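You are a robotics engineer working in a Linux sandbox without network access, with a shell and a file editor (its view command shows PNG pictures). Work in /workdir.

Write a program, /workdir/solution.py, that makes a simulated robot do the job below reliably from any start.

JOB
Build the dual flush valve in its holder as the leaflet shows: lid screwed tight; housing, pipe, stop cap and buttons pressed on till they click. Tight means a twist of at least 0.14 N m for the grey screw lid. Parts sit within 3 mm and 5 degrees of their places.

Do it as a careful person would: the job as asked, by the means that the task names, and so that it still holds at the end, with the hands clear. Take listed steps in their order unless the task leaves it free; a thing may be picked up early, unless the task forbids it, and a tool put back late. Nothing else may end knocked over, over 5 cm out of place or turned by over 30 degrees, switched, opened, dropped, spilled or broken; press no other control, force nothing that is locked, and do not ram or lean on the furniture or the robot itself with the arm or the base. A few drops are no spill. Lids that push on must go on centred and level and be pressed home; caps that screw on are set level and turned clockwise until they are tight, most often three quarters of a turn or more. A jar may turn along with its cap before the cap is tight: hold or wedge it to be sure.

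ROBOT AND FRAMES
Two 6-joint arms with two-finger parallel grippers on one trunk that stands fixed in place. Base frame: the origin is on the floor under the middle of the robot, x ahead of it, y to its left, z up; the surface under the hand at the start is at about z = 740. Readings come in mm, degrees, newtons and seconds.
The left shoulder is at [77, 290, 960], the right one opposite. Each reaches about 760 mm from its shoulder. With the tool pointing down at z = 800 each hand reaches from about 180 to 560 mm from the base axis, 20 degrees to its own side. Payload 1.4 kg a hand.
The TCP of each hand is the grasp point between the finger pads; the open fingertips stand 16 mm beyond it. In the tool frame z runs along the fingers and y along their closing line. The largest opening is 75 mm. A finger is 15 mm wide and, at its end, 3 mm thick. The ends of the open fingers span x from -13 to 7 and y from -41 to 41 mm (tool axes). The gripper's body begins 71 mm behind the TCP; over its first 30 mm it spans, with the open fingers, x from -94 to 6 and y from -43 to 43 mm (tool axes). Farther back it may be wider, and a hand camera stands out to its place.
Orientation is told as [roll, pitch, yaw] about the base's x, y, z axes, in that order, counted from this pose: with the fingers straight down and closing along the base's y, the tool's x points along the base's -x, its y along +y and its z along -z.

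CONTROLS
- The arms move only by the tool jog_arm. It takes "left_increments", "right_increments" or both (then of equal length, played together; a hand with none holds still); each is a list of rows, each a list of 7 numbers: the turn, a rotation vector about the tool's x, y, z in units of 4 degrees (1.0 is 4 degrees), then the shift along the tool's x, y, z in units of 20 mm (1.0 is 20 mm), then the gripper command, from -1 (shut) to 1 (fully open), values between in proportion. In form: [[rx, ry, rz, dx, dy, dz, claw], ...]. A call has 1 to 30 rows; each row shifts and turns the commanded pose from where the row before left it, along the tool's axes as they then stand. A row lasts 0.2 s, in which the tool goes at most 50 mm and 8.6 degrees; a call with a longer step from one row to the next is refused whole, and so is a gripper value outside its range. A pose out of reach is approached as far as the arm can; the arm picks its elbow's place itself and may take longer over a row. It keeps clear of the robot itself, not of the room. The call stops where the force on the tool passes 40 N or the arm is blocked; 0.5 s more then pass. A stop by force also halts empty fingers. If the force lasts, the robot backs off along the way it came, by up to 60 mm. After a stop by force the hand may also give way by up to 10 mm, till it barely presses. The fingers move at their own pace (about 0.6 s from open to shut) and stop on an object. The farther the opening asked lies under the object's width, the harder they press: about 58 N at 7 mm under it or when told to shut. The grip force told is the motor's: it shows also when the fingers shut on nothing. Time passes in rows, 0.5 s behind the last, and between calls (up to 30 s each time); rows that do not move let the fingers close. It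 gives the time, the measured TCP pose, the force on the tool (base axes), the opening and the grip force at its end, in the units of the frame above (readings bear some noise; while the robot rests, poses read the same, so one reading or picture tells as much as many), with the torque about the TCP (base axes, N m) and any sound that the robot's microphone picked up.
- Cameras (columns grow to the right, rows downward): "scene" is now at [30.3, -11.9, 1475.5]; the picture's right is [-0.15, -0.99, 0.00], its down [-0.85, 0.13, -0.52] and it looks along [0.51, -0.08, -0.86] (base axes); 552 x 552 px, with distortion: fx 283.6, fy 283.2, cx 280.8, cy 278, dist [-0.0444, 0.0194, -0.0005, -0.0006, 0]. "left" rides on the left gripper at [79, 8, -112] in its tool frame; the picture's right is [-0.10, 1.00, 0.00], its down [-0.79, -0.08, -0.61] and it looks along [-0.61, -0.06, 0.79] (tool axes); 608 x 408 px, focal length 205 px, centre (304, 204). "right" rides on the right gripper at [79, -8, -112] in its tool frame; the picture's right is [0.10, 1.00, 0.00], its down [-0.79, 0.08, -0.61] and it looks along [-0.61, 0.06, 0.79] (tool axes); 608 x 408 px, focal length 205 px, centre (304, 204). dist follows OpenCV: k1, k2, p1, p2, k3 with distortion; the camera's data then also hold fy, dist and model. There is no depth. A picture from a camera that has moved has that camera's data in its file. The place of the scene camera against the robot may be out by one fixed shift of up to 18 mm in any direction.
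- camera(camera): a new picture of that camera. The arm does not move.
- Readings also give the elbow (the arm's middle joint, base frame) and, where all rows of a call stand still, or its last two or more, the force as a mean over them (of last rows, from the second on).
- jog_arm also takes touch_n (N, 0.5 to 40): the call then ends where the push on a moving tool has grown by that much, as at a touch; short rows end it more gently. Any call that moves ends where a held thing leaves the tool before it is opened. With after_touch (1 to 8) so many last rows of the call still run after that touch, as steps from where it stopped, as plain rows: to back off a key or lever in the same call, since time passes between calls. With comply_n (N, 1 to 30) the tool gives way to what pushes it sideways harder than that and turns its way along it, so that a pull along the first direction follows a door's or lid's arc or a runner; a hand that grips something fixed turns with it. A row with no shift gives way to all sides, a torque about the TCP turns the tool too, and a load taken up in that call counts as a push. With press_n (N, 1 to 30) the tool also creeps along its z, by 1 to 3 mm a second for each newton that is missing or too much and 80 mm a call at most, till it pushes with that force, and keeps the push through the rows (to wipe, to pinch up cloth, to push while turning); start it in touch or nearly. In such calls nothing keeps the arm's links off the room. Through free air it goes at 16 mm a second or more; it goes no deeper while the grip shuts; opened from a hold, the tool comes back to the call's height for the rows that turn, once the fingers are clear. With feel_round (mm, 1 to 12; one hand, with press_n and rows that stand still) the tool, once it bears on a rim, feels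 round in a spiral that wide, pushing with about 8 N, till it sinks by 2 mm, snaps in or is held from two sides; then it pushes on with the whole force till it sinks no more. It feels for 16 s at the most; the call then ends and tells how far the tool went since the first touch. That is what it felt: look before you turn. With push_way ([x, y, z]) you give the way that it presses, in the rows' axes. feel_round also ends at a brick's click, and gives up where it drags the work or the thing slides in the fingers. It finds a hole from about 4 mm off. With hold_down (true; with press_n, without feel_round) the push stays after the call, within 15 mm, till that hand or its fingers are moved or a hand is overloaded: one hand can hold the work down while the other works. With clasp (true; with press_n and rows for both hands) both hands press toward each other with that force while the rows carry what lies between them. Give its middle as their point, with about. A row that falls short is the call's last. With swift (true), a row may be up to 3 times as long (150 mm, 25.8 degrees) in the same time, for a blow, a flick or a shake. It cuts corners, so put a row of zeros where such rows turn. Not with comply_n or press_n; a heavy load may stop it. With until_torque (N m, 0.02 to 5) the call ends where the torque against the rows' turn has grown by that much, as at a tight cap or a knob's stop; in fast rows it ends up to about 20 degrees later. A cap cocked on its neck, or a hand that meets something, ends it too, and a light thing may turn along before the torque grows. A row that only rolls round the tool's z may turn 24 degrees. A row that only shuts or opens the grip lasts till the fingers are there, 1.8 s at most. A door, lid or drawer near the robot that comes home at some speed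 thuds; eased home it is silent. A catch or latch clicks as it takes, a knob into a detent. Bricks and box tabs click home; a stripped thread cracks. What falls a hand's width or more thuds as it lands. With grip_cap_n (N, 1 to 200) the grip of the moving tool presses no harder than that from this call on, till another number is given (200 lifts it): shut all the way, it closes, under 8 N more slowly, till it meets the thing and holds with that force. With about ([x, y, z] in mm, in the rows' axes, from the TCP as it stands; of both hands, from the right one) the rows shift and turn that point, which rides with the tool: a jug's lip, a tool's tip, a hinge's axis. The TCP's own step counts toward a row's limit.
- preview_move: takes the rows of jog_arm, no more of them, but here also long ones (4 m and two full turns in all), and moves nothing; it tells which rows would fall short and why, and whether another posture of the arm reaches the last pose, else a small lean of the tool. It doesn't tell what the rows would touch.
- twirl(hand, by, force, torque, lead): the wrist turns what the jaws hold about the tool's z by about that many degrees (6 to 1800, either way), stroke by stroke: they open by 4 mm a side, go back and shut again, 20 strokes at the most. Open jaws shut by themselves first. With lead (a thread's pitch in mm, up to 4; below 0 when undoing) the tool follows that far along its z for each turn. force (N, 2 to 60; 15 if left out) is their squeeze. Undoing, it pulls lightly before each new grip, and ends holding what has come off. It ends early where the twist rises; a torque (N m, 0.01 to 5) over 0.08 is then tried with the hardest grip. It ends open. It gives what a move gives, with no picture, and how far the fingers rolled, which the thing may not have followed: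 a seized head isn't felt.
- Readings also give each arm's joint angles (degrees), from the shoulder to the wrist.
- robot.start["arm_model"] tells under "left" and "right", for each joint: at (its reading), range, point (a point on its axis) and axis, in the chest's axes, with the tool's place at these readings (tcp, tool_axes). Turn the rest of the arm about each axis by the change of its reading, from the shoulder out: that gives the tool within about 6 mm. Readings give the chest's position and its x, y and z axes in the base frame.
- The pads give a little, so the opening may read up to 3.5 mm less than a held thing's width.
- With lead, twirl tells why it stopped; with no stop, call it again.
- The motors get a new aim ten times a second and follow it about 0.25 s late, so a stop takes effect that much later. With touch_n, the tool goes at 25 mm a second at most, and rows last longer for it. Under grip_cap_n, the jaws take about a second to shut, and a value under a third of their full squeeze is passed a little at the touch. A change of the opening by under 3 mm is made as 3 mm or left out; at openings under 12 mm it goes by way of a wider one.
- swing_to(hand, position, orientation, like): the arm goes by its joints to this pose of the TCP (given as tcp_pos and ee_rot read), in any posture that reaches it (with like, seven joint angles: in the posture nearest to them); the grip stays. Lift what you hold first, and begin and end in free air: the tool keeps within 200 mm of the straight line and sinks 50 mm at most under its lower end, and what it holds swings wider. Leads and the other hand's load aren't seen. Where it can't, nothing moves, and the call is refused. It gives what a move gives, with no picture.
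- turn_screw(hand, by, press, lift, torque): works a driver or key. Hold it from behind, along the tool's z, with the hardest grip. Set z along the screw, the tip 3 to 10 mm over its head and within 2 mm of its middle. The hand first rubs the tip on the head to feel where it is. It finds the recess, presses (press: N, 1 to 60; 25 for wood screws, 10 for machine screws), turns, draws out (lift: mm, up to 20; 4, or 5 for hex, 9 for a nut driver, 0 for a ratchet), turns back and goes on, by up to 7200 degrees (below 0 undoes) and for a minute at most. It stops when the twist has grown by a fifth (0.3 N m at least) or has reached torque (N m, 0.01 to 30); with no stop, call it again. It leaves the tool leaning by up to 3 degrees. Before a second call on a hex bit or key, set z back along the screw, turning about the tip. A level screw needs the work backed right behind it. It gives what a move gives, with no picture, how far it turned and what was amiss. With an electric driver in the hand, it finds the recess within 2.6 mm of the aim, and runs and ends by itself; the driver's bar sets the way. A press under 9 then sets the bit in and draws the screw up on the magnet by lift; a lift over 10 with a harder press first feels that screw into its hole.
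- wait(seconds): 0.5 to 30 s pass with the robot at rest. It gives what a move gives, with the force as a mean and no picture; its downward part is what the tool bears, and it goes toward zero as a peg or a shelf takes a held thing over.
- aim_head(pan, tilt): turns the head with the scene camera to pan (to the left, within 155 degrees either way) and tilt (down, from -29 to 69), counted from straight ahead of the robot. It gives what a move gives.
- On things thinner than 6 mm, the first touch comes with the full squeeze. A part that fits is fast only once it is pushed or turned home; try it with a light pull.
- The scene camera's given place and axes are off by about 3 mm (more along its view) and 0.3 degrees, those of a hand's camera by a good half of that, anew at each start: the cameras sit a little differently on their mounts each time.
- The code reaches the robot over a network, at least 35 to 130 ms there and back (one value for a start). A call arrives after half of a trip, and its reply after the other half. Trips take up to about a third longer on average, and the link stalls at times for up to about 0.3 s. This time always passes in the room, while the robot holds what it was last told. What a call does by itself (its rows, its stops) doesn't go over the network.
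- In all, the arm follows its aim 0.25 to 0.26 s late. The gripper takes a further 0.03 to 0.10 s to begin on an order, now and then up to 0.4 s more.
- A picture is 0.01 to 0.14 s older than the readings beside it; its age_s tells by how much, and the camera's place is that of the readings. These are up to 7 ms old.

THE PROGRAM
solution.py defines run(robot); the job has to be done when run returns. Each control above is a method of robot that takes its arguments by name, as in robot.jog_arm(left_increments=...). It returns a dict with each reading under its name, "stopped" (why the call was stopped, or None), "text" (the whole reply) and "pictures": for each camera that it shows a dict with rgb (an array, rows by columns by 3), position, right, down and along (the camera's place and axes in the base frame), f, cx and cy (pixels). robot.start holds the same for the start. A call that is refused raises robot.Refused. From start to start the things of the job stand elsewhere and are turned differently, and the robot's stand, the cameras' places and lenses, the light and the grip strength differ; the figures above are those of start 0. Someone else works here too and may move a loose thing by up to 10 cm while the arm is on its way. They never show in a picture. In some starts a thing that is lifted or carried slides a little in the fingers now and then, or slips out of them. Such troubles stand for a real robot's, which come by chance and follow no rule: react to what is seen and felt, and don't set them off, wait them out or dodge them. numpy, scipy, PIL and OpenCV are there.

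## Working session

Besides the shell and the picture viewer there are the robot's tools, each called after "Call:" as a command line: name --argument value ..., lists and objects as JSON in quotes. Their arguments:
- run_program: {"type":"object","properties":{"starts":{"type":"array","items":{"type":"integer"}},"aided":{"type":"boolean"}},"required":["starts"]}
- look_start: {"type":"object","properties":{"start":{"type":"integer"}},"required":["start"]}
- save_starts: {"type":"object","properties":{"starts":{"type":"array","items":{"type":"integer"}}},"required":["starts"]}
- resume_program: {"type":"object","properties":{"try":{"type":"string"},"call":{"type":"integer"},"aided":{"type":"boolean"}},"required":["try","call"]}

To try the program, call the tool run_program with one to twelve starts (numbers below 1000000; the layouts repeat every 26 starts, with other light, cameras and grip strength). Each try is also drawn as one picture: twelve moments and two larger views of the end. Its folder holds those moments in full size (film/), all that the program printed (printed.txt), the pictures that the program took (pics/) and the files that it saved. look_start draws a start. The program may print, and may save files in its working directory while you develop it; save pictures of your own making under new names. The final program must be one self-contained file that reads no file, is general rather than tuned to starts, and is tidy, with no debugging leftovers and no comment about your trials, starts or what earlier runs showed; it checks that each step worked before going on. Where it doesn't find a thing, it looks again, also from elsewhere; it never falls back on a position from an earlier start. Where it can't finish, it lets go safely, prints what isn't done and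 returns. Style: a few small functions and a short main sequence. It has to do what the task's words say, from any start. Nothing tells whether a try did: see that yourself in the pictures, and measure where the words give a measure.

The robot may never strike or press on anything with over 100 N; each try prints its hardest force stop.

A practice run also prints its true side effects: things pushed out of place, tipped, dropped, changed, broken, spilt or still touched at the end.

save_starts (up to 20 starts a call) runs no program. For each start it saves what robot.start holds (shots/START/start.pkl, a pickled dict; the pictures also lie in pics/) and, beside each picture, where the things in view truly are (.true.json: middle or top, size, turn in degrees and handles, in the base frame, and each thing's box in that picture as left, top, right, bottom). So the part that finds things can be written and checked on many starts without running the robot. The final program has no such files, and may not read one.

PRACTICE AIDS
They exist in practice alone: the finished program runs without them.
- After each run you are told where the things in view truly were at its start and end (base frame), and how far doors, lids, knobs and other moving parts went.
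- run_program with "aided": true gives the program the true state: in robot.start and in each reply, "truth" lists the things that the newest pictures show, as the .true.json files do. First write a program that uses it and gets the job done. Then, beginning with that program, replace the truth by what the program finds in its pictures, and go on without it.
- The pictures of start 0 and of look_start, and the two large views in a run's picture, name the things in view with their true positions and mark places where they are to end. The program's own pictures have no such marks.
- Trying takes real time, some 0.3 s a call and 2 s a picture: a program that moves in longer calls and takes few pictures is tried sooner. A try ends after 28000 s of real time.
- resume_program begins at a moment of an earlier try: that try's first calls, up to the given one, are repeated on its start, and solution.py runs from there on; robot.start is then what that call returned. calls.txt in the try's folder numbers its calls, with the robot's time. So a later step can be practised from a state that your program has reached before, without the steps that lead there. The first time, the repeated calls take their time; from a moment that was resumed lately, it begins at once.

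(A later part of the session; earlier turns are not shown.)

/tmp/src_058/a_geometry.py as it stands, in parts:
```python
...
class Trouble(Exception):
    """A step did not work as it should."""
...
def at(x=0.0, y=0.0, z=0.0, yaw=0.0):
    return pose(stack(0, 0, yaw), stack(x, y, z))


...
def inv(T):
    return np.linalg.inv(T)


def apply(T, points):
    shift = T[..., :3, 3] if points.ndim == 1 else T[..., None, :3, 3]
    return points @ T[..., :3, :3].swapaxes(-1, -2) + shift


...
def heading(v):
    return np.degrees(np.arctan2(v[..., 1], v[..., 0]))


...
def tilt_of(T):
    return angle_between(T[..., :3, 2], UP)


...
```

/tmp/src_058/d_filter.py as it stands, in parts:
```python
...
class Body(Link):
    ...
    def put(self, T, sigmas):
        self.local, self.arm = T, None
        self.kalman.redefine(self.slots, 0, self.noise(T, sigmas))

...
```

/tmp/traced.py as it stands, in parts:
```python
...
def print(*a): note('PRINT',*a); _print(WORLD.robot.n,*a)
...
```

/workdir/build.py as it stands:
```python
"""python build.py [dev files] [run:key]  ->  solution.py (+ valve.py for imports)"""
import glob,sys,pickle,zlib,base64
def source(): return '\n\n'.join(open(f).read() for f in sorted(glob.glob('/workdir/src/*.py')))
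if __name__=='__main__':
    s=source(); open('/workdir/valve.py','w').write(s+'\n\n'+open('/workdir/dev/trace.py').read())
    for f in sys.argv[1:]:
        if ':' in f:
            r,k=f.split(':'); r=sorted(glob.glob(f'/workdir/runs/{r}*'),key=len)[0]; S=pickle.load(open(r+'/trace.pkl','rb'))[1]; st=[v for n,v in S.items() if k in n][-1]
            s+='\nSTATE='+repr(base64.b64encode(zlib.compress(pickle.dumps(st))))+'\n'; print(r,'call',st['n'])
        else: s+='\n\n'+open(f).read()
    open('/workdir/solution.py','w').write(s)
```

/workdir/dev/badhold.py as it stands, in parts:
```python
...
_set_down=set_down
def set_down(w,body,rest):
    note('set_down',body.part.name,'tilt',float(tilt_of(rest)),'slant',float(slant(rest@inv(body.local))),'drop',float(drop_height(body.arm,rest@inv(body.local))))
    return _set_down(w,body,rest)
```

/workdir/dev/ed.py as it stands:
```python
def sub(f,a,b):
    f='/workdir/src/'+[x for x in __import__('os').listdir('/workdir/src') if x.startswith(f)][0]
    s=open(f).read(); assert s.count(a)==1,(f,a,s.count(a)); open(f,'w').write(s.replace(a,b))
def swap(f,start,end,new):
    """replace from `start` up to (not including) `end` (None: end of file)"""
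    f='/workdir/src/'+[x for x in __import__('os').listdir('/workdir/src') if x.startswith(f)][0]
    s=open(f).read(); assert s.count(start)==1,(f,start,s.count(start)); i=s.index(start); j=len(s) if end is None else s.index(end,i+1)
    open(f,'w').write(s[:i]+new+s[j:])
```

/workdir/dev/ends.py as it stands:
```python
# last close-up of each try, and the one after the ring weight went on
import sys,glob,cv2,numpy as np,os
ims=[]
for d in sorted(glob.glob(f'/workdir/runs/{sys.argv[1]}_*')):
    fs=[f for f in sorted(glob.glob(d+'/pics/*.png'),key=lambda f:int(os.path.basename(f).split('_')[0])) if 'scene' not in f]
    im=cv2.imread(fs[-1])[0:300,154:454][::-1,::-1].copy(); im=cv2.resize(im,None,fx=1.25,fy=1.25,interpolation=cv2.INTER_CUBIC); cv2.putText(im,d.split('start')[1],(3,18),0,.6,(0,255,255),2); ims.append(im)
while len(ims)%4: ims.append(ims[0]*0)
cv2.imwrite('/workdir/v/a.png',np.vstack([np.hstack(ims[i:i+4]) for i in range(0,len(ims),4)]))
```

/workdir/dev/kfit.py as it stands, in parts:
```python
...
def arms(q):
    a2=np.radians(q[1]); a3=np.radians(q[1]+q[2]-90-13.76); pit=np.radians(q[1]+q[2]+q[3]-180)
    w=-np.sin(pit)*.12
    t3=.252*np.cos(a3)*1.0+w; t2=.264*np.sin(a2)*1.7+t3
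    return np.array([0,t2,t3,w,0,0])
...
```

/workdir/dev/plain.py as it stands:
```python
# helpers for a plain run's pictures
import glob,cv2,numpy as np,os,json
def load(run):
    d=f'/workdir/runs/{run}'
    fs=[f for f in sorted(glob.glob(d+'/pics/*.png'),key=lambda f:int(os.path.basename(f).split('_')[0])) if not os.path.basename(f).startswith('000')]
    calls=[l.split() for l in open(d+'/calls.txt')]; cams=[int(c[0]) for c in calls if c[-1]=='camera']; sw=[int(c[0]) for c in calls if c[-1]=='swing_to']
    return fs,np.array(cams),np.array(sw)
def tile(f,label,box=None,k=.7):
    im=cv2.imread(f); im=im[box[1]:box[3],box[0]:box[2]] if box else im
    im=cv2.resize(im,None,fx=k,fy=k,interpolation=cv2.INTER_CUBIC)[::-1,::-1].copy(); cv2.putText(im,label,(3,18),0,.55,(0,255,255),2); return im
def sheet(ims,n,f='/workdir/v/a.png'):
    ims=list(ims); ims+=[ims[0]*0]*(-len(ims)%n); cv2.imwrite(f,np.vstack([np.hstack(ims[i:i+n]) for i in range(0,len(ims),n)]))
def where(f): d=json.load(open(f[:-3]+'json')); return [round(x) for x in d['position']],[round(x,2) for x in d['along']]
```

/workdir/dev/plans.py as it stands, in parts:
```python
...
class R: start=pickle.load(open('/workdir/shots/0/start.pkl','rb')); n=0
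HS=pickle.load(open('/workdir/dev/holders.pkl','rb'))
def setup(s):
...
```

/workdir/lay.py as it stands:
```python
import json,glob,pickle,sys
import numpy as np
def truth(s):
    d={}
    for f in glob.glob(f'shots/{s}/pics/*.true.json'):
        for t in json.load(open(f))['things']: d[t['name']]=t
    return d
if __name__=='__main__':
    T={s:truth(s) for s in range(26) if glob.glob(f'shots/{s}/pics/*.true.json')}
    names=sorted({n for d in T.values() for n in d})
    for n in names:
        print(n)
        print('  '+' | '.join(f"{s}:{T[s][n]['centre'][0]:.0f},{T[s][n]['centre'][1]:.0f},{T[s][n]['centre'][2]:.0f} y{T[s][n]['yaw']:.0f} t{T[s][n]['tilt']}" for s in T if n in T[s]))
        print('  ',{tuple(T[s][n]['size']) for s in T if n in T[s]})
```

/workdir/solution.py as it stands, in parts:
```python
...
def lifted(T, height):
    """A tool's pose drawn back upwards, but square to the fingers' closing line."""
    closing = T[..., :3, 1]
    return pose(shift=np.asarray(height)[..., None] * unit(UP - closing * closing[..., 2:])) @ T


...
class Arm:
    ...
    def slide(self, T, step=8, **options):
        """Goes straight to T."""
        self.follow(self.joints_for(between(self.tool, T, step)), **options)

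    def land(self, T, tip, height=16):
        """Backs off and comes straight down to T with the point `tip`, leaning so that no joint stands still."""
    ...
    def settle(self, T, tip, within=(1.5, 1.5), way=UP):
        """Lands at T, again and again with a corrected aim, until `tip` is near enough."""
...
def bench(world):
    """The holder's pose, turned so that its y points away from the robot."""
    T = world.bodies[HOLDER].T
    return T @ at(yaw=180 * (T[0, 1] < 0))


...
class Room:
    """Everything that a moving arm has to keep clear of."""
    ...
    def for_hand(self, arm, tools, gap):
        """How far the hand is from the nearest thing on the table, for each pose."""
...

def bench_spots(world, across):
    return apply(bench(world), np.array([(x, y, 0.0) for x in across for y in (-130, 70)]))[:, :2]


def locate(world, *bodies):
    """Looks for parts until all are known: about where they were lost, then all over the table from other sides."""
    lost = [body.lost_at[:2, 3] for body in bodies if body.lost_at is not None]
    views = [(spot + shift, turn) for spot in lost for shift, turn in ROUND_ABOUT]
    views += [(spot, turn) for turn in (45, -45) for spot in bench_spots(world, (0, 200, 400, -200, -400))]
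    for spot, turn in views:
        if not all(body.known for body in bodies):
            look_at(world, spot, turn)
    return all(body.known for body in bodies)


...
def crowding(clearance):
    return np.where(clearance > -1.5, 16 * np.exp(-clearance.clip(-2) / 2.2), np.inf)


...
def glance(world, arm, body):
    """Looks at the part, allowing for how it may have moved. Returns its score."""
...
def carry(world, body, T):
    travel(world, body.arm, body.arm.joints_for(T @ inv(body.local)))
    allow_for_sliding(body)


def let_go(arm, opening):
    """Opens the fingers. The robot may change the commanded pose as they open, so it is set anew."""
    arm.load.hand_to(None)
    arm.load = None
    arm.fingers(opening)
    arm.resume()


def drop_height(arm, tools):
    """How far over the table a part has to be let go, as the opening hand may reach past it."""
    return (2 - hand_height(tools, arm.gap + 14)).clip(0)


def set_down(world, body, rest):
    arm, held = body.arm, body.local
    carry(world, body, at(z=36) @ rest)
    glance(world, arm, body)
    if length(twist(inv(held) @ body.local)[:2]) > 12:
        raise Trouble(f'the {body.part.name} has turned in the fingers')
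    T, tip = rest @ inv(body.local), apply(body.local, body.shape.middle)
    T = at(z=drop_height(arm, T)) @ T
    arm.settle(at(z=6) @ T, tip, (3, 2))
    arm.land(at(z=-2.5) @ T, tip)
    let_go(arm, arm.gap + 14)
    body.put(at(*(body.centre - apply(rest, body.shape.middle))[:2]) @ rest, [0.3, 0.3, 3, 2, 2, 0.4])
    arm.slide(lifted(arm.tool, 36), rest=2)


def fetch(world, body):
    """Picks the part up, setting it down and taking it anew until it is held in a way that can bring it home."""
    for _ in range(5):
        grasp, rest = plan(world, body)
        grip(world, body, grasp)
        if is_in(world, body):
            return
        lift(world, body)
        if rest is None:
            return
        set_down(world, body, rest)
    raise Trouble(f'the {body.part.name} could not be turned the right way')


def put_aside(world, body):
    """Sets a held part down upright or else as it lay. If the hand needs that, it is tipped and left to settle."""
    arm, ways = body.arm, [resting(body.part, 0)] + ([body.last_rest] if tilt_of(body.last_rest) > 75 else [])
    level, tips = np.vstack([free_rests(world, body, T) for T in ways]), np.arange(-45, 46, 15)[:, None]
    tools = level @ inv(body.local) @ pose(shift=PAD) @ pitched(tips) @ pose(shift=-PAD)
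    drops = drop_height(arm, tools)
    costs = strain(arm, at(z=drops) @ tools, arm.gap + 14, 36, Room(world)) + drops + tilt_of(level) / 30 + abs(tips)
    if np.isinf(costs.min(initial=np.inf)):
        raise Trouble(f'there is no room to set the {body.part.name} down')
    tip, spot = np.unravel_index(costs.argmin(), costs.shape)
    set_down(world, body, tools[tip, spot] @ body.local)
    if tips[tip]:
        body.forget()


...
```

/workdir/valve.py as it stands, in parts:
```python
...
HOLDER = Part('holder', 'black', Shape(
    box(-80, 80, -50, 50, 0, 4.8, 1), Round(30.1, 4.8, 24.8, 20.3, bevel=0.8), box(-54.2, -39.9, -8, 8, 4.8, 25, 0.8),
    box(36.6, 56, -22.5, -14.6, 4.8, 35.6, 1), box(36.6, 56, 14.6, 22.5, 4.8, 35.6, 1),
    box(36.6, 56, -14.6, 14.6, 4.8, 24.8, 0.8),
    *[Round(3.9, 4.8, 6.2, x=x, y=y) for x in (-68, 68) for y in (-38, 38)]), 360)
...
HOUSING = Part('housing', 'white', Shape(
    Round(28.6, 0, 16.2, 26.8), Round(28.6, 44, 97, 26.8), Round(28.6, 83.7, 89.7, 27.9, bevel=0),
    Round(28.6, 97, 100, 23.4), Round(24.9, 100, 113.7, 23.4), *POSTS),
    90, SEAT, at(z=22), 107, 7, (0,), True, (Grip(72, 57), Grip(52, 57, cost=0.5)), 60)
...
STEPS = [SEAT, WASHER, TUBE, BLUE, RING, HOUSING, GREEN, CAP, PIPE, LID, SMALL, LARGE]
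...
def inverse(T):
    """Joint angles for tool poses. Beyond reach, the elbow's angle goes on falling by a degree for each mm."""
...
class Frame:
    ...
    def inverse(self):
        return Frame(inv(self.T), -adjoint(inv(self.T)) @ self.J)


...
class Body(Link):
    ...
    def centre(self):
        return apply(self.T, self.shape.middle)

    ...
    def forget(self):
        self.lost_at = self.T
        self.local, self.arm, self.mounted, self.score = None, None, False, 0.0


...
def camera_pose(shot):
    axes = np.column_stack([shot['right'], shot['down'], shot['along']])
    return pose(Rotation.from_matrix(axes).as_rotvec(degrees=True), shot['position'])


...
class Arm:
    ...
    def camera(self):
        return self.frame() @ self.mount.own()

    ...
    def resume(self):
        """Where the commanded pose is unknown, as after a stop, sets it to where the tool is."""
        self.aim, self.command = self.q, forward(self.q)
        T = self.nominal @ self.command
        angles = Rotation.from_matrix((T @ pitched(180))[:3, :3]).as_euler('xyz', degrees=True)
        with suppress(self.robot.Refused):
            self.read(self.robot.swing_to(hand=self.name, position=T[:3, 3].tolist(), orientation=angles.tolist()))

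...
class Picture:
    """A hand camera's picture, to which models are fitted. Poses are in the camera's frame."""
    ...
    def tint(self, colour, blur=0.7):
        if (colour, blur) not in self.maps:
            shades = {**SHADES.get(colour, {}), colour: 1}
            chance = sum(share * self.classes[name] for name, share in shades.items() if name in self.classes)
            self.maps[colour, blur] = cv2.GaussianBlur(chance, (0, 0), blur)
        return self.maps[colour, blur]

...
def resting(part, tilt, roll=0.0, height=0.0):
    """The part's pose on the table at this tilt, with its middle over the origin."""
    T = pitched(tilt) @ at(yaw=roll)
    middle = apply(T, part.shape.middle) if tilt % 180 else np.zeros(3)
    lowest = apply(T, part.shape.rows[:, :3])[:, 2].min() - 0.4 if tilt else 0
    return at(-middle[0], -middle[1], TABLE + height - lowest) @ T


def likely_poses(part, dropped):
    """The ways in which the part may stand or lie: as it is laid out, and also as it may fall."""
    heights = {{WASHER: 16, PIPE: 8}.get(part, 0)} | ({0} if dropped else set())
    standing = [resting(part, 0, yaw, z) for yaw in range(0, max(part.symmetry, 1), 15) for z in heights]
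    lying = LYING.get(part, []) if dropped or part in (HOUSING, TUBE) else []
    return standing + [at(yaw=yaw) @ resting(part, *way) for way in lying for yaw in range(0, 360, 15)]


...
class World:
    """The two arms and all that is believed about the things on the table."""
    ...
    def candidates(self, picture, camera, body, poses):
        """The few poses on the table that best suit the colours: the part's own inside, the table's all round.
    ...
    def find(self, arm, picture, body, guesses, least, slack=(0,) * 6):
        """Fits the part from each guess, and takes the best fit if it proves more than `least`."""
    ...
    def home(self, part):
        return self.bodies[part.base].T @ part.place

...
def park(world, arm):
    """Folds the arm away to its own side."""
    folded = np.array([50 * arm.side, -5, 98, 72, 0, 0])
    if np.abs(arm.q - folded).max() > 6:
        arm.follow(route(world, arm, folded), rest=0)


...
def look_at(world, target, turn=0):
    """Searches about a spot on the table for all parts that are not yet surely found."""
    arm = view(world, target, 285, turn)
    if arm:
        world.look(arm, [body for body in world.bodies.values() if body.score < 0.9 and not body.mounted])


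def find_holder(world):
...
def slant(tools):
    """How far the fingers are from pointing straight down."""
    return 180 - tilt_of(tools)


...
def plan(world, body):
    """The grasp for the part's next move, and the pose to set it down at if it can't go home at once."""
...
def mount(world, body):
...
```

```bash
cd /workdir; PYTHONPATH=dev python - <<'E'
from ed import *
swap('j','def set_down(','def fetch(','''def rest_as_held(world, body, rest, held):
    """Turns a resting pose that was chosen for the hold `held` so that the hand stands as planned.

    Returns that pose and the tool's, if the hand has room there."""
    arm, change = body.arm, inv(held) @ body.local
    rest = rest @ at(yaw=heading(change[:3, 0]))
    T = rest @ inv(body.local)
    T = at(z=drop_height(arm, T)) @ T
    if tilt_of(change) > 12 or np.isinf(crowding(Room(world).for_hand(arm, T[None], arm.gap + 14)[0])):
        raise Trouble(f'the {body.part.name} has turned in the fingers')
    return rest, T


def set_down(world, body, rest, held):
    arm = body.arm
    carry(world, body, at(z=36) @ rest_as_held(world, body, rest, held)[0])
    glance(world, arm, body)
    (rest, T), tip = rest_as_held(world, body, rest, held), apply(body.local, body.shape.middle)
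    arm.settle(at(z=6) @ T, tip, (3, 2))
    arm.land(at(z=-2.5) @ T, tip)
    let_go(arm, arm.gap + 14)
    body.put(at(*(body.centre - apply(rest, body.shape.middle))[:2]) @ rest, [0.3, 0.3, 3, 2, 2, 0.4])
    arm.slide(lifted(arm.tool, 36), rest=2)


''')
sub('j','        set_down(world, body, rest)\n','        set_down(world, body, rest, inv(grasp.T))\n')
sub('j','    set_down(world, body, tools[tip, spot] @ body.local)\n','    set_down(world, body, tools[tip, spot] @ body.local, body.local)\n')
sub('h','''def bench_spots(world, across):
    return apply(bench(world), np.array([(x, y, 0.0) for x in across for y in (-130, 70)]))[:, :2]
''','''def bench_spots(world, across, ahead=(-130, 70)):
    return apply(bench(world), np.array([(x, y, 0.0) for x in across for y in ahead]))[:, :2]
''')
sub('h','''    """Looks for parts until all are known: about where they were lost, then all over the table from other sides."""
''','''    """Looks for parts until all are known: about where they were lost, all over the table, then along its rim."""
''')
sub('h','''(0, 200, 400, -200, -400))]
''','''(0, 200, 400, -200, -400))]
    views += [(spot, 0) for spot in bench_spots(world, (-530, -300, 300, 530), (-200, -20, 160))]
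''')
E
python build.py; diff /tmp/solution_058.py solution.py; grep -n "def heading\|def tilt_of" -A3 src/a_geometry.py; grep -n "set_down" dev/trace.py dev/badhold.py; grep -n "def hand_to" -A14 src/d_filter.py;  grep -n "def move" -A10 src/d_filter.py; grep -n "def nudge" -A4 src/d_filter.py
```

```text
1393,1394c1393,1394
< def bench_spots(world, across):
<     return apply(bench(world), np.array([(x, y, 0.0) for x in across for y in (-130, 70)]))[:, :2]
---
> def bench_spots(world, across, ahead=(-130, 70)):
>     return apply(bench(world), np.array([(x, y, 0.0) for x in across for y in ahead]))[:, :2]
1398c1398
<     """Looks for parts until all are known: about where they were lost, then all over the table from other sides."""
---
>     """Looks for parts until all are known: about where they were lost, all over the table, then along its rim."""
1401a1402
>     views += [(spot, 0) for spot in bench_spots(world, (-530, -300, 300, 530), (-200, -20, 160))]
1699,1705c1700,1706
< def set_down(world, body, rest):
<     arm, held = body.arm, body.local
<     carry(world, body, at(z=36) @ rest)
<     glance(world, arm, body)
<     if length(twist(inv(held) @ body.local)[:2]) > 12:
<         raise Trouble(f'the {body.part.name} has turned in the fingers')
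<     T, tip = rest @ inv(body.local), apply(body.local, body.shape.middle)
---
> def rest_as_held(world, body, rest, held):
>     """Turns a resting pose that was chosen for the hold `held` so that the hand stands as planned.
> 
>     Returns that pose and the tool's, if the hand has room there."""
>     arm, change = body.arm, inv(held) @ body.local
>     rest = rest @ at(yaw=heading(change[:3, 0]))
>     T = rest @ inv(body.local)
1706a1708,1717
>     if tilt_of(change) > 12 or np.isinf(crowding(Room(world).for_hand(arm, T[None], arm.gap + 14)[0])):
>         raise Trouble(f'the {body.part.name} has turned in the fingers')
>     return rest, T
> 
> 
> def set_down(world, body, rest, held):
>     arm = body.arm
>     carry(world, body, at(z=36) @ rest_as_held(world, body, rest, held)[0])
>     glance(world, arm, body)
>     (rest, T), tip = rest_as_held(world, body, rest, held), apply(body.local, body.shape.middle)
1724c1735
<         set_down(world, body, rest)
---
>         set_down(world, body, rest, inv(grasp.T))
1738c1749
<     set_down(world, body, tools[tip, spot] @ body.local)
---
>     set_down(world, body, tools[tip, spot] @ body.local, body.local)
97:def heading(v):
98-    return np.degrees(np.arctan2(v[..., 1], v[..., 0]))
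99-
100-
--
105:def tilt_of(T):
106-    return angle_between(T[..., :3, 2], UP)
107-
108-
dev/badhold.py:11:_set_down=set_down
dev/badhold.py:12:def set_down(w,body,rest):
dev/badhold.py:13:    note('set_down',body.part.name,'tilt',float(tilt_of(rest)),'slant',float(slant(rest@inv(body.local))),'drop',float(drop_height(body.arm,rest@inv(body.local))))
dev/badhold.py:14:    return _set_down(w,body,rest)
115:    def hand_to(self, arm):
116-        """From now on the part moves with this arm, or with none."""
117-        frame = arm.frame().inverse() @ self.frame() if arm else self.frame()
118-        self.local, self.arm, self.squared = frame.T, arm, False
119-        self.kalman.redefine(self.slots, frame.J, 0)
120-
121-    def forget(self):
122-        self.lost_at = self.T
123-        self.local, self.arm, self.mounted, self.score = None, None, False, 0.0
109:    def move(self, T, sigmas):
110-        """The part is found to be at T, this far from where it was believed to be."""
111-        frame = self.own() @ Frame(inv(self.T) @ T, 0)
112-        self.local = frame.T
113-        self.kalman.redefine(self.slots, frame.J, self.noise(T, sigmas))
114-
115-    def hand_to(self, arm):
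116-        """From now on the part moves with this arm, or with none."""
117-        frame = arm.frame().inverse() @ self.frame() if arm else self.frame()
118-        self.local, self.arm, self.squared = frame.T, arm, False
119-        self.kalman.redefine(self.slots, frame.J, 0)
59:    def nudge(self, step):
60-        if self.local is not None:
61-            self.local = nudged(self.local, step)
62-
63-    def own(self):
```

```bash
cd /workdir; cat > dev/rim.py <<'E'
def run(robot):
    class R:
        Refused=robot.Refused
        start={**robot.start,'pictures':{h:robot.camera(camera=h)['pictures'][h] for h in('left','right')}}
        def __getattr__(s,n): return getattr(robot,n)
    w=World(R()); [a.resume() for a in w.arms]
    find_holder(w); w.bodies[HOLDER].mounted=True
    for p in STEPS[:5]: w.bodies[p].put(w.home(p),[3]*6); w.bodies[p].mounted=True
    for spot in bench_spots(w,(290,100,-100)): look_at(w,spot)
    h=w.bodies[HOUSING]; h.local,h.score,h.lost_at=None,0.,at(510,-230,740)
    for spot in bench_spots(w,(-530,-300,300,530),(-200,-20,160)):
        q=[a.q for a in w.arms]; look_at(w,spot,0)
        print(spot.round(),'moved' if any(np.abs(a.q-x).max()>1 for a,x in zip(w.arms,q)) else 'no view',h.known and (h.centre.round(),round(h.score,2)))
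    g,rest=plan(w,h); print('plan',g.arm.name,slant(h.T@g.T),rest is None)
    for a in w.arms: park(w,a)
E
python build.py dev/rim.py
```

```text
(no output)
```

Call:
resume_program --try "058_start200" --call 304 --aided true

```text
start 200: the program crashed; ended at 980 s after 65 calls; force stops 0; side effects: none; picture: runs/060_start200/film.png
truly, at the start (base frame, mm): valve seat middle [370.0, 153.0, 798.0], turned 173.0 degrees; red seal washer middle [614.0, -148.0, 758.0], turned -98.0 degrees; grey lift tube middle [288.0, -336.0, 788.0], turned 134.0 degrees; blue float middle [308.0, -160.0, 755.0], turned 130.0 degrees; steel ring weight middle [481.0, -183.0, 744.0], turned 124.0 degrees; green float middle [446.0, -261.0, 754.0], turned 6.0 degrees; white valve housing middle [307.0, 338.0, 768.0], turned -121.0 degrees; black overflow pipe middle [597.0, -260.0, 808.0], turned -98.0 degrees; yellow stop cap middle [315.0, -99.0, 747.0], turned 61.0 degrees; grey screw lid middle [618.0, -5.0, 751.0], turned 41.0 degrees; large flush button middle [273.0, 7.0, 748.0], turned -169.0 degrees; small flush button middle [530.0, 279.0, 748.0], turned 129.0 degrees
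truly, at the end (base frame, mm): valve seat middle [452.0, -51.0, 810.0], turned -92.0 degrees; grey lift tube middle [455.0, -47.0, 834.0], turned 59.0 degrees; blue float middle [455.0, -48.0, 829.0], turned 59.0 degrees; steel ring weight middle [457.0, -47.0, 848.0], turned 114.0 degrees; green float middle [437.0, -262.0, 754.0], turned -3.0 degrees; white valve housing middle [246.0, -525.0, 769.0], turned -137.0 degrees; black overflow pipe middle [604.0, -262.0, 808.0], turned -97.0 degrees; yellow stop cap middle [315.0, -99.0, 747.0], turned 61.0 degrees; grey screw lid middle [618.0, -5.0, 751.0], turned 41.0 degrees; large flush button middle [273.0, 7.0, 748.0], turned -169.0 degrees; small flush button middle [530.0, 279.0, 748.0], turned 129.0 degrees
Traceback (most recent call last):
  File "solution.py", line 2090, in run
    find_holder(w); w.bodies[HOLDER].mounted=True
    ~~~~~~~~~~~^^^
  File "solution.py", line 1390, in find_holder
    raise Trouble('the holder was not found')
<run_path>.Trouble: the holder was not found
```

```bash
cd /workdir; sed -i 's/    find_holder(w); w.bodies\[HOLDER\].mounted=True/    w.bodies[HOLDER].put(at(445,-50,740,-90),[.1,.1,2,8,8,.1]); w.bodies[HOLDER].mounted=True; w.bodies[HOLDER].score=1/' dev/rim.py; grep -n HOLDER dev/rim.py; python build.py dev/rim.py
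```

```text
7:    w.bodies[HOLDER].put(at(445,-50,740,-90),[.1,.1,2,8,8,.1]); w.bodies[HOLDER].mounted=True; w.bodies[HOLDER].score=1
```

Call:
resume_program --try "058_start200" --call 304 --aided true

```text
start 200: the program crashed; ended at 899 s after 42 calls; force stops 0; side effects: none; picture: runs/061_start200/film.png
truly, at the start (base frame, mm): valve seat middle [370.0, 153.0, 798.0], turned 173.0 degrees; red seal washer middle [614.0, -148.0, 758.0], turned -98.0 degrees; grey lift tube middle [288.0, -336.0, 788.0], turned 134.0 degrees; blue float middle [308.0, -160.0, 755.0], turned 130.0 degrees; steel ring weight middle [481.0, -183.0, 744.0], turned 124.0 degrees; green float middle [446.0, -261.0, 754.0], turned 6.0 degrees; white valve housing middle [307.0, 338.0, 768.0], turned -121.0 degrees; black overflow pipe middle [597.0, -260.0, 808.0], turned -98.0 degrees; yellow stop cap middle [315.0, -99.0, 747.0], turned 61.0 degrees; grey screw lid middle [618.0, -5.0, 751.0], turned 41.0 degrees; large flush button middle [273.0, 7.0, 748.0], turned -169.0 degrees; small flush button middle [530.0, 279.0, 748.0], turned 129.0 degrees
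truly, at the end (base frame, mm): valve seat middle [452.0, -51.0, 810.0], turned -92.0 degrees; grey lift tube middle [455.0, -47.0, 834.0], turned 59.0 degrees; blue float middle [455.0, -48.0, 829.0], turned 59.0 degrees; steel ring weight middle [457.0, -47.0, 848.0], turned 114.0 degrees; green float middle [437.0, -262.0, 754.0], turned -3.0 degrees; white valve housing middle [246.0, -525.0, 769.0], turned -137.0 degrees; black overflow pipe middle [604.0, -262.0, 808.0], turned -97.0 degrees; yellow stop cap middle [315.0, -99.0, 747.0], turned 61.0 degrees; grey screw lid middle [618.0, -5.0, 751.0], turned 41.0 degrees; large flush button middle [273.0, 7.0, 748.0], turned -169.0 degrees; small flush button middle [530.0, 279.0, 748.0], turned 129.0 degrees; valve carton middle [852.0, -550.0, 790.0], turned -96.0 degrees; peg board middle [610.0, -207.0, 757.0], turned -96.0 degrees
[241. 479.] moved False
[421. 478.] moved False
[601. 477.] moved False
[240. 249.] moved False
[420. 248.] moved False
[600. 247.] moved False
[ 236. -351.] moved False
[ 416. -352.] moved False
[ 596. -353.] moved False
[ 235. -581.] moved False
[ 415. -582.] moved False
[ 595. -583.] moved False
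Traceback (most recent call last):
  File "solution.py", line 2097, in run
    g,rest=plan(w,h); print('plan',g.arm.name,slant(h.T@g.T),rest is None)
           ~~~~^^^^^
  File "solution.py", line 1535, in plan
    poses, costs = grasps(part, tilt_of(body.T) > 45)
                                ~~~~~~~^^^^^^^^
  File "solution.py", line 106, in tilt_of
    return angle_between(T[..., :3, 2], UP)
                         ~^^^^^^^^^^^^
TypeError: 'NoneType' object is not subscriptable
```

```bash
cd /workdir; python - <<'E'
import sys; sys.path.insert(0,'dev')
from plain import *
fs=sorted(glob.glob('runs/061_start200/pics/*.png'),key=lambda f:int(os.path.basename(f).split('_')[0]))[-6:]
sheet([tile(f,os.path.basename(f),None,.82) for f in fs],3)
for f in fs: print(f,where(f))
E
cat src/f_vision.py
```

```text
runs/061_start200/pics/383_right.png ([222, -355, 1019], [0.5, -0.01, -0.86])
runs/061_start200/pics/385_right.png ([378, -352, 1020], [0.57, 0.05, -0.82])
runs/061_start200/pics/387_right.png ([466, -347, 993], [0.82, 0.05, -0.57])
runs/061_start200/pics/389_right.png ([218, -573, 1022], [0.35, -0.36, -0.86])
runs/061_start200/pics/391_right.png ([345, -531, 1010], [0.63, -0.34, -0.7])
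runs/061_start200/pics/393_right.png ([443, -508, 966], [0.86, -0.31, -0.41])
# ---------------------------------------------------------------- pictures

# Colours as log(red / green), log(green / blue) and a small share of the log brightness against the table's.
COLOURS = {'wood': (0.21, 0.39, -0.02), 'black': (0.06, 0.04, -0.17), 'grey': (0.02, 0.02, -0.07),
           'white': (0.01, 0.03, 0.02), 'red': (0.85, 0.12, 0), 'blue': (-0.32, -0.34, -0.04),
           'green': (-0.35, 0.45, -0.04), 'yellow': (0.13, 0.82, 0.02)}
SHADES = {'black': {'grey': 0.7}, 'grey': {'white': 0.7, 'black': 0.7}, 'white': {'grey': 0.7},
          'chrome': {'white': 1, 'grey': 1, 'black': 0.9}}
NORMAL_SAMPLES = np.random.default_rng(1).normal(size=(1500, 6)) * np.linspace(0, 1.5, 1500)[:, None] ** 0.5


def sample(image, uv):
    """Values of the image at pixel positions; zero outside it."""
    flat = uv.reshape(-1, 2).astype(np.float32)
    padded = np.resize(flat, (len(flat) // 256 + 1, 256, 2))
    values = cv2.remap(image, padded, None, cv2.INTER_LINEAR).reshape(-1, *image.shape[2:])
    return values[:len(flat)].reshape(uv.shape[:-1] + image.shape[2:])


def thinned(items, count):
    return items[::len(items) // count + 1]


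@lru_cache(maxsize=None)
def gripper_depth(arm, gap, focal, width, height):
    """For each pixel of a hand camera, how far it sees before it meets its own gripper."""
    u, v = np.meshgrid(np.arange(1, width, 2) - width / 2, np.arange(1, height, 2) - height / 2)
    rays, depth = stack(u / focal, v / focal, 1), np.full(u.shape, 1e4, np.float32)
    near = (np.abs(rays[..., 0]) < 1) & (rays[..., 1] > -0.3)
    steps = np.arange(60.0, 160, 2)
    inside = gripper_distance(apply(arm.mount.local, rays[near][:, None] * steps[:, None]), gap) < 1.5
    depth[near] = np.where(inside.any(1), steps[inside.argmax(1)], 1e4)
    return cv2.resize(depth, (width, height), interpolation=cv2.INTER_NEAREST)


@dataclass
class Edges:
    """Edge points of a model as a camera should see them."""
    points: np.ndarray   # in the part's frame
    pixels: np.ndarray
    normals: np.ndarray  # in the picture
    outer: np.ndarray    # which lie on the silhouette
    J: np.ndarray        # pixels along the normal for a twist of the part
    share: float         # how much of the silhouette is in view


@dataclass
class Fit:
    T: np.ndarray        # the part's pose in the camera's frame
    info: np.ndarray
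    pull: np.ndarray
    score: float         # how well the edges agree
    proof: float         # the same, cut for a part that is largely hidden or off its colour


class Picture:
    """A hand camera's picture, to which models are fitted. Poses are in the camera's frame."""

    def __init__(self, shot, arm):
        self.focal, self.centre = shot['f'], np.array([shot['cx'], shot['cy']]) - 0.5
        self.rgb = cv2.GaussianBlur(shot['rgb'].astype(np.float32), (0, 0), 0.6)
        self.depth = gripper_depth(arm, round(arm.gap), self.focal, *self.rgb.shape[1::-1]).copy()
        self.depth[:3] = self.depth[-3:] = self.depth[:, :3] = self.depth[:, -3:] = 0
        self.faint = (3 + 0.05 * self.rgb.mean(2, keepdims=True))
        self.dx, self.dy = (cv2.Scharr(self.rgb, -1, *order) / 32 / self.faint for order in ((1, 0), (0, 1)))
        self.classes, self.maps = self.classify(), {}

    def classify(self):
        """Each pixel's chance of being of each colour. The grey gripper serves as the white reference."""
        logs = np.log(self.rgb + 4)
        hue = -np.diff(logs, axis=2)
        hue -= np.median(hue[-78:-8, 250:360], axis=(0, 1))
        wood = length(hue - COLOURS['wood'][:2]) < 0.12
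        light = np.median(logs[wood, 0]) if wood.sum() > 500 else np.log(170)
        values = np.dstack([hue, 0.15 * (logs.max(2) - light)])
        chances = {name: np.exp(-length(values - np.float32(c)) / 0.035) + 1e-30 for name, c in COLOURS.items()}
        total = sum(chances.values())
        return {name: (chance / total).astype(np.float32) for name, chance in chances.items()}

    def tint(self, colour, blur=0.7):
        if (colour, blur) not in self.maps:
            shades = {**SHADES.get(colour, {}), colour: 1}
            chance = sum(share * self.classes[name] for name, share in shades.items() if name in self.classes)
            self.maps[colour, blur] = cv2.GaussianBlur(chance, (0, 0), blur)
        return self.maps[colour, blur]

    def directions(self, blur):
        """The edges' directions, as doubled angles so that dark-light and light-dark agree."""
        if blur not in self.maps:
            xx, yy, xy = (self.dx ** 2).sum(2), (self.dy ** 2).sum(2), (self.dx * self.dy).sum(2)
            field = np.dstack([xx - yy, 2 * xy]) / (xx + yy + 1.5)[..., None]
            self.maps[blur] = cv2.GaussianBlur(field, (0, 0), blur)
        return self.maps[blur]

    def project(self, points):
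        return points[..., :2] / np.maximum(points[..., 2:], 1) * self.focal + self.centre

    def in_view(self, points, others=()):
        seen = (points[..., 2] > 30) & (points[..., 2] < sample(self.depth, self.project(points).round()))
        for shape, T in others:
            if seen.any() and length(np.cross(unit(points[seen]), apply(T, shape.middle))).min() < shape.reach:
                seen[seen] = ~shape.hides(apply(inv(T), points[seen]), inv(T)[:3, 3], -0.5)
        return seen

    def cover(self, shapes):
        """Which pixels these shapes take up, roughly."""
        mask = np.zeros(self.depth.shape, np.float32)
        for points in (apply(T, shape.cloud[:300]) for shape, T in shapes):
            if points[:, 2].min() > 30:
                cv2.fillConvexPoly(mask, cv2.convexHull(self.project(points).astype(np.int32)), 1)
        return mask

    def edges(self, shape, T, others):
        p, normal, outer = shape.outline(inv(T)[:3, 3])
        points, N = apply(T, p), normal @ T[:3, :3].T
        pixels, seen = self.project(points), self.in_view(points, others)
        share = seen[outer].mean() if outer.any() else 0.0
        inner, rim = np.flatnonzero(seen & ~outer), np.flatnonzero(seen & outer)
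        if len(inner) and len(rim):
            apart, nearest = cKDTree(pixels[rim]).query(pixels[inner])
            seen[inner[(apart < 3) & (np.abs((N[rim[nearest]] * N[inner]).sum(1)) > 0.7)]] = False
        p, N, normal = p[seen], N[seen], normal[seen]
        rate = normal * self.focal / (points[seen, 2] * length(N[:, :2]))[:, None]
        return Edges(p, pixels[seen], unit(N[:, :2]), outer[seen], np.c_[RAD * np.cross(p, rate), rate], share)

    def peaks(self, edges, span):
        """Offsets along each normal at which the picture has an edge, and how clear each is."""
        offsets = np.arange(-span, span + 0.1, 0.5)
        uv = edges.pixels[:, None] + offsets[:, None] * edges.normals[:, None]
        dx, dy, nx, ny = sample(self.dx, uv), sample(self.dy, uv), *edges.normals.T[..., None, None]
        across, along = cv2.GaussianBlur(length(dx * nx + dy * ny), (3, 1), 0), length(dx * ny - dy * nx)
        left, middle, right = across[:, :-2], across[:, 1:-1], across[:, 2:]
        peak = (middle > left) & (middle >= right) & (middle > 2 * along[:, 1:-1])
        offsets = offsets[1:-1] + peak * 0.25 * (left - right) / np.minimum(left + right - 2 * middle, -1e-6)
        return offsets, peak * middle ** 2 / (middle ** 2 + 1)

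    def coloured(self, part, T):
        """Points of the part that should show its colour. Chrome mirrors the table except on top."""
        cloud = part.shape.cloud
        if part.colour == 'chrome':
            cloud = cloud[cloud[:, 2] > cloud[:, 2].max() - 1.5]
        return cloud[:120]

    def search(self, part, T, cov, edges, others):
        """The best of many poses drawn about T, in ever closer rounds."""
        keep = thinned(np.flatnonzero(edges.outer), 110), thinned(np.flatnonzero(~edges.outer), 50)
        keep = np.concatenate(keep)
        points, normals = edges.points[keep], edges.normals[keep]
        doubled = np.c_[normals[:, 0] ** 2 - normals[:, 1] ** 2, 2 * normals.prod(1)] / len(keep)
        inside = self.coloured(part, T)
        inside = inside[self.in_view(apply(T, inside), others)][:40]
        draws = NORMAL_SAMPLES @ np.linalg.cholesky(cov).T * [1, 1, part.symmetry > 0, 1, 1, 1]
        spread, best, size = np.sqrt(((edges.J @ cov) * edges.J).sum(1).mean()), np.zeros(6), 1.0
        while spread * size > 1.2:
            blur = float(np.clip(np.round(spread * size / 3), 1, 6))
            steps = best + size * draws
            poses = nudged(T, steps)
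            score = (sample(self.directions(blur), self.project(apply(poses, points))) * doubled).sum((1, 2))
            score *= 1 + 0.5 * blur
            if len(inside):
                score += sample(self.tint(part.colour, blur), self.project(apply(poses, inside))).mean(1)
            best = steps[np.argmax(score - 0.004 * ((steps @ inv(cov)) * steps).sum(1))]
            size /= 2.5
        return best

    def fit(self, part, guess, cov, others):
        """Fits the model to the picture's edges, from a guess with this covariance. None if too little shows."""
        cov = cov + np.diag([0, 0, 400 * (part.symmetry == 0), 0, 0, 0])
        T, prior = guess, inv(cov)
        for span, sigma in ((0, 0), (4, 1.6), (3, 0.9), (2.5, 0.6)):
            edges = self.edges(part.shape, T, others)
            if edges.share < 0.2 or edges.outer.sum() < 6:
                return None
            if not span:
                T = nudged(T, self.search(part, T, cov, edges, others))
                continue
            offsets, clear = self.peaks(edges, span)
            J, step = np.c_[edges.J, edges.outer], np.zeros(7)
            trust = np.where(edges.outer, 1, 0.5) * min(0.3, 50 / len(J)) / sigma ** 2
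            off = np.r_[twist(inv(guess) @ T), 0]
            stiff = block_diag(prior, 1 / 0.2 ** 2)
            for _ in range(5):
                near = clear * np.exp(-0.5 * ((offsets - (J @ step)[:, None]) / sigma) ** 2)
                found = near.sum(1) / (near.sum(1) + 0.25)
                miss = (near * offsets).sum(1) / (near.sum(1) + 1e-9)
                info, pull = (J.T * found * trust) @ J, J.T @ (found * trust * miss)
                step = np.linalg.solve(info + stiff, pull - stiff @ off)
            T = nudged(T, step[:6])
        spill = info[:6, 6] / (info[6, 6] + stiff[6, 6])
        info, pull = info[:6, :6] - np.outer(spill, info[6, :6]), pull[:6] - spill * pull[6]
        inside = apply(T, self.coloured(part, T))
        inside = inside[self.in_view(inside, others)]
        colour = sample(self.tint(part.colour), self.project(inside)).mean() if len(inside) else 0.5
        support = np.average(found, weights=np.where(edges.outer, 1, 0.4)) / 0.75
        score = support * min(1, 0.55 + 0.65 * colour)
        return Fit(T, info, pull + info @ off[:6], score, score * min(1, 0.3 + edges.share) * min(1, 0.3 + colour))
```

View /workdir/v/a.png

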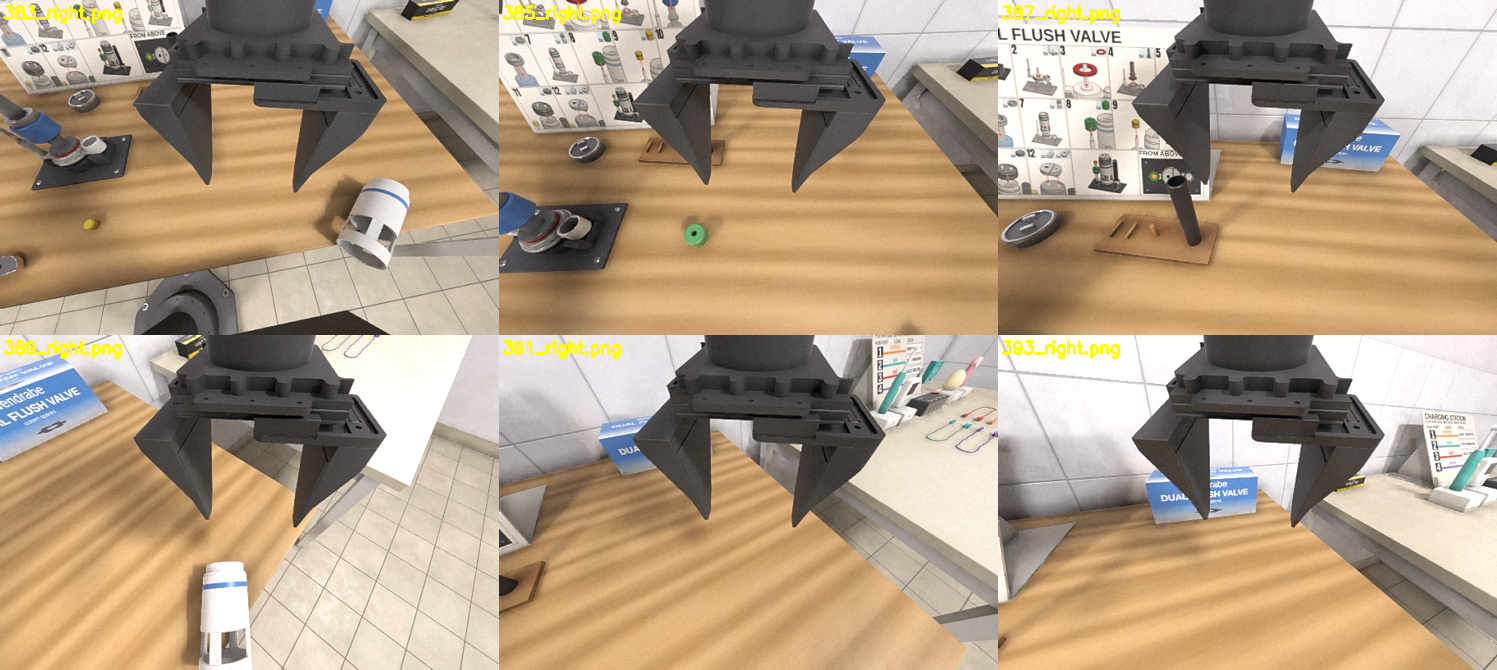

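```bash
cd /workdir; python build.py; cat > dev/r200b.py <<'E'
import sys; sys.path[:0]=['/workdir','/workdir/dev']
from plans import *
from PIL import Image
def shot(f):
    d=json.load(open(f[:-3]+'json')); d['rgb']=np.array(Image.open(f).convert('RGB')); d.setdefault('f',d.get('focal',205)); return d
for f in ['061_start200/pics/383_right.png','061_start200/pics/389_right.png','058_start200/pics/388_right.png','058_start200/pics/351_right.png']:
    w=setup(18); a=w.arms[1]; s=shot('runs/'+f)
    a.q=inverse(inv(a.nominal)@camera_pose(s)@inv(a.mount.local)); a.gap=75
    h=w.bodies[HOUSING]; h.forget(); pic=Picture(s,a); cam=a.camera().T
    G=w.candidates(pic,cam,h,likely_poses(HOUSING,True)); print(f)
    for T in G:
        h.local=None; ok=w.find(a,pic,h,[T],0.2); print('  ',apply(T,h.shape.middle),round(float(tilt_of(T))),round(float(heading(T[:3,2]))),ok and (round(h.score,2),h.centre))
    h.local=None; T=at(246,-525,0,-47)@resting(HOUSING,90); ok=w.find(a,pic,h,[T@at(yaw=r) for r in (0,30,60)],.2); print('  truth',ok and (round(h.score,2),h.centre,heading(h.T[:3,2])))
    cv2.imwrite('v/t%s.png'%f[-13:-10],np.hstack([pic.tint('white'),pic.tint('wood')])*255)
E
python dev/r200b.py
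```

```text
061_start200/pics/383_right.png
   [ 295. -550.  769.] 90 135 (np.float64(0.36), array([ 311.9, -558.1,  769.1]))
   [ 265. -525.  769.] 90 135 (np.float64(0.48), array([ 261.9, -516.1,  769. ]))
   [ 290. -550.  769.] 90 105 False
   [ 295. -565.  769.] 90 120 (np.float64(0.32), array([ 297.3, -557.8,  769. ]))
   [ 260. -525.  769.] 90 135 (np.float64(0.45), array([ 256.6, -518. ,  769.1]))
   [ 235. -530.  769.] 90 105 False
  truth (np.float64(0.37), array([ 245.2, -508.6,  769.2]), np.float64(-44.49853590919201))
061_start200/pics/389_right.png
   [ 240. -545.  769.] 90 -45 (np.float64(0.59), array([ 226.5, -529.3,  768.9]))
   [ 240. -545.  769.] 90 -45 (np.float64(0.35), array([ 234.7, -535.6,  768.6]))
   [ 245. -550.  769.] 90 -45 (np.float64(0.21), array([ 241.3, -543.9,  768.6]))
   [ 250. -545.  769.] 90 135 (np.float64(0.3), array([ 247.1, -546.9,  769. ]))
   [ 250. -575.  769.] 90 105 False
   [ 260. -540.  769.] 90 -90 False
  truth (np.float64(0.41), array([ 234.4, -521.4,  768.5]), np.float64(-44.07217905671341))
058_start200/pics/388_right.png
   [ 240. -555.  769.] 90 -120 (np.float64(0.22), array([ 245.8, -554.1,  768.9]))
   [ 225. -545.  769.] 90 105 (np.float64(0.23), array([ 213.3, -545.6,  768.4]))
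   [ 215. -535.  769.] 90 90 (np.float64(0.24), array([ 214.3, -532.1,  768.7]))
   [ 215. -550.  769.] 90 90 (np.float64(0.3), array([ 212.6, -552. ,  768.8]))
   [ 250. -545.  769.] 90 120 (np.float64(0.35), array([ 258.5, -537.3,  769.6]))
   [ 250. -565.  769.] 90 60 False
  truth (np.float64(0.38), array([ 245.1, -523.4,  768.9]), np.float64(-44.32215969907799))
058_start200/pics/351_right.png
   [ 260. -415.  769.] 90 105 (np.float64(0.25), array([ 269.5, -418.7,  768.7]))
   [ 255. -395.  769.] 90 105 False
   [ 250. -400.  769.] 90 105 (np.float64(0.21), array([ 220.4, -408.3,  769. ]))
   [ 275. -395.  769.] 90 -105 False
   [ 260. -430.  769.] 90 105 (np.float64(0.26), array([ 252.6, -425.1,  768.9]))
   [ 290. -565.  769.] 90 90 False
  truth (np.float64(0.26), array([ 237. , -530.8,  768.7]), np.float64(-44.96781575147735))[ WARN:0@3.168] global loadsave.cpp:1063 imwrite_ Unsupported depth image for selected encoder is fallbacked to CV_8U.
```

```bash
cd /workdir; python build.py; rm -rf /tmp/src_062; cp -r src /tmp/src_062; cp solution.py /tmp/solution_062.py; awk 'length>120' solution.py | wc -l; grep -c "TRUTH\|pickle\|open(" solution.py; python dev/ends.py 058
```

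```text
0
0
```

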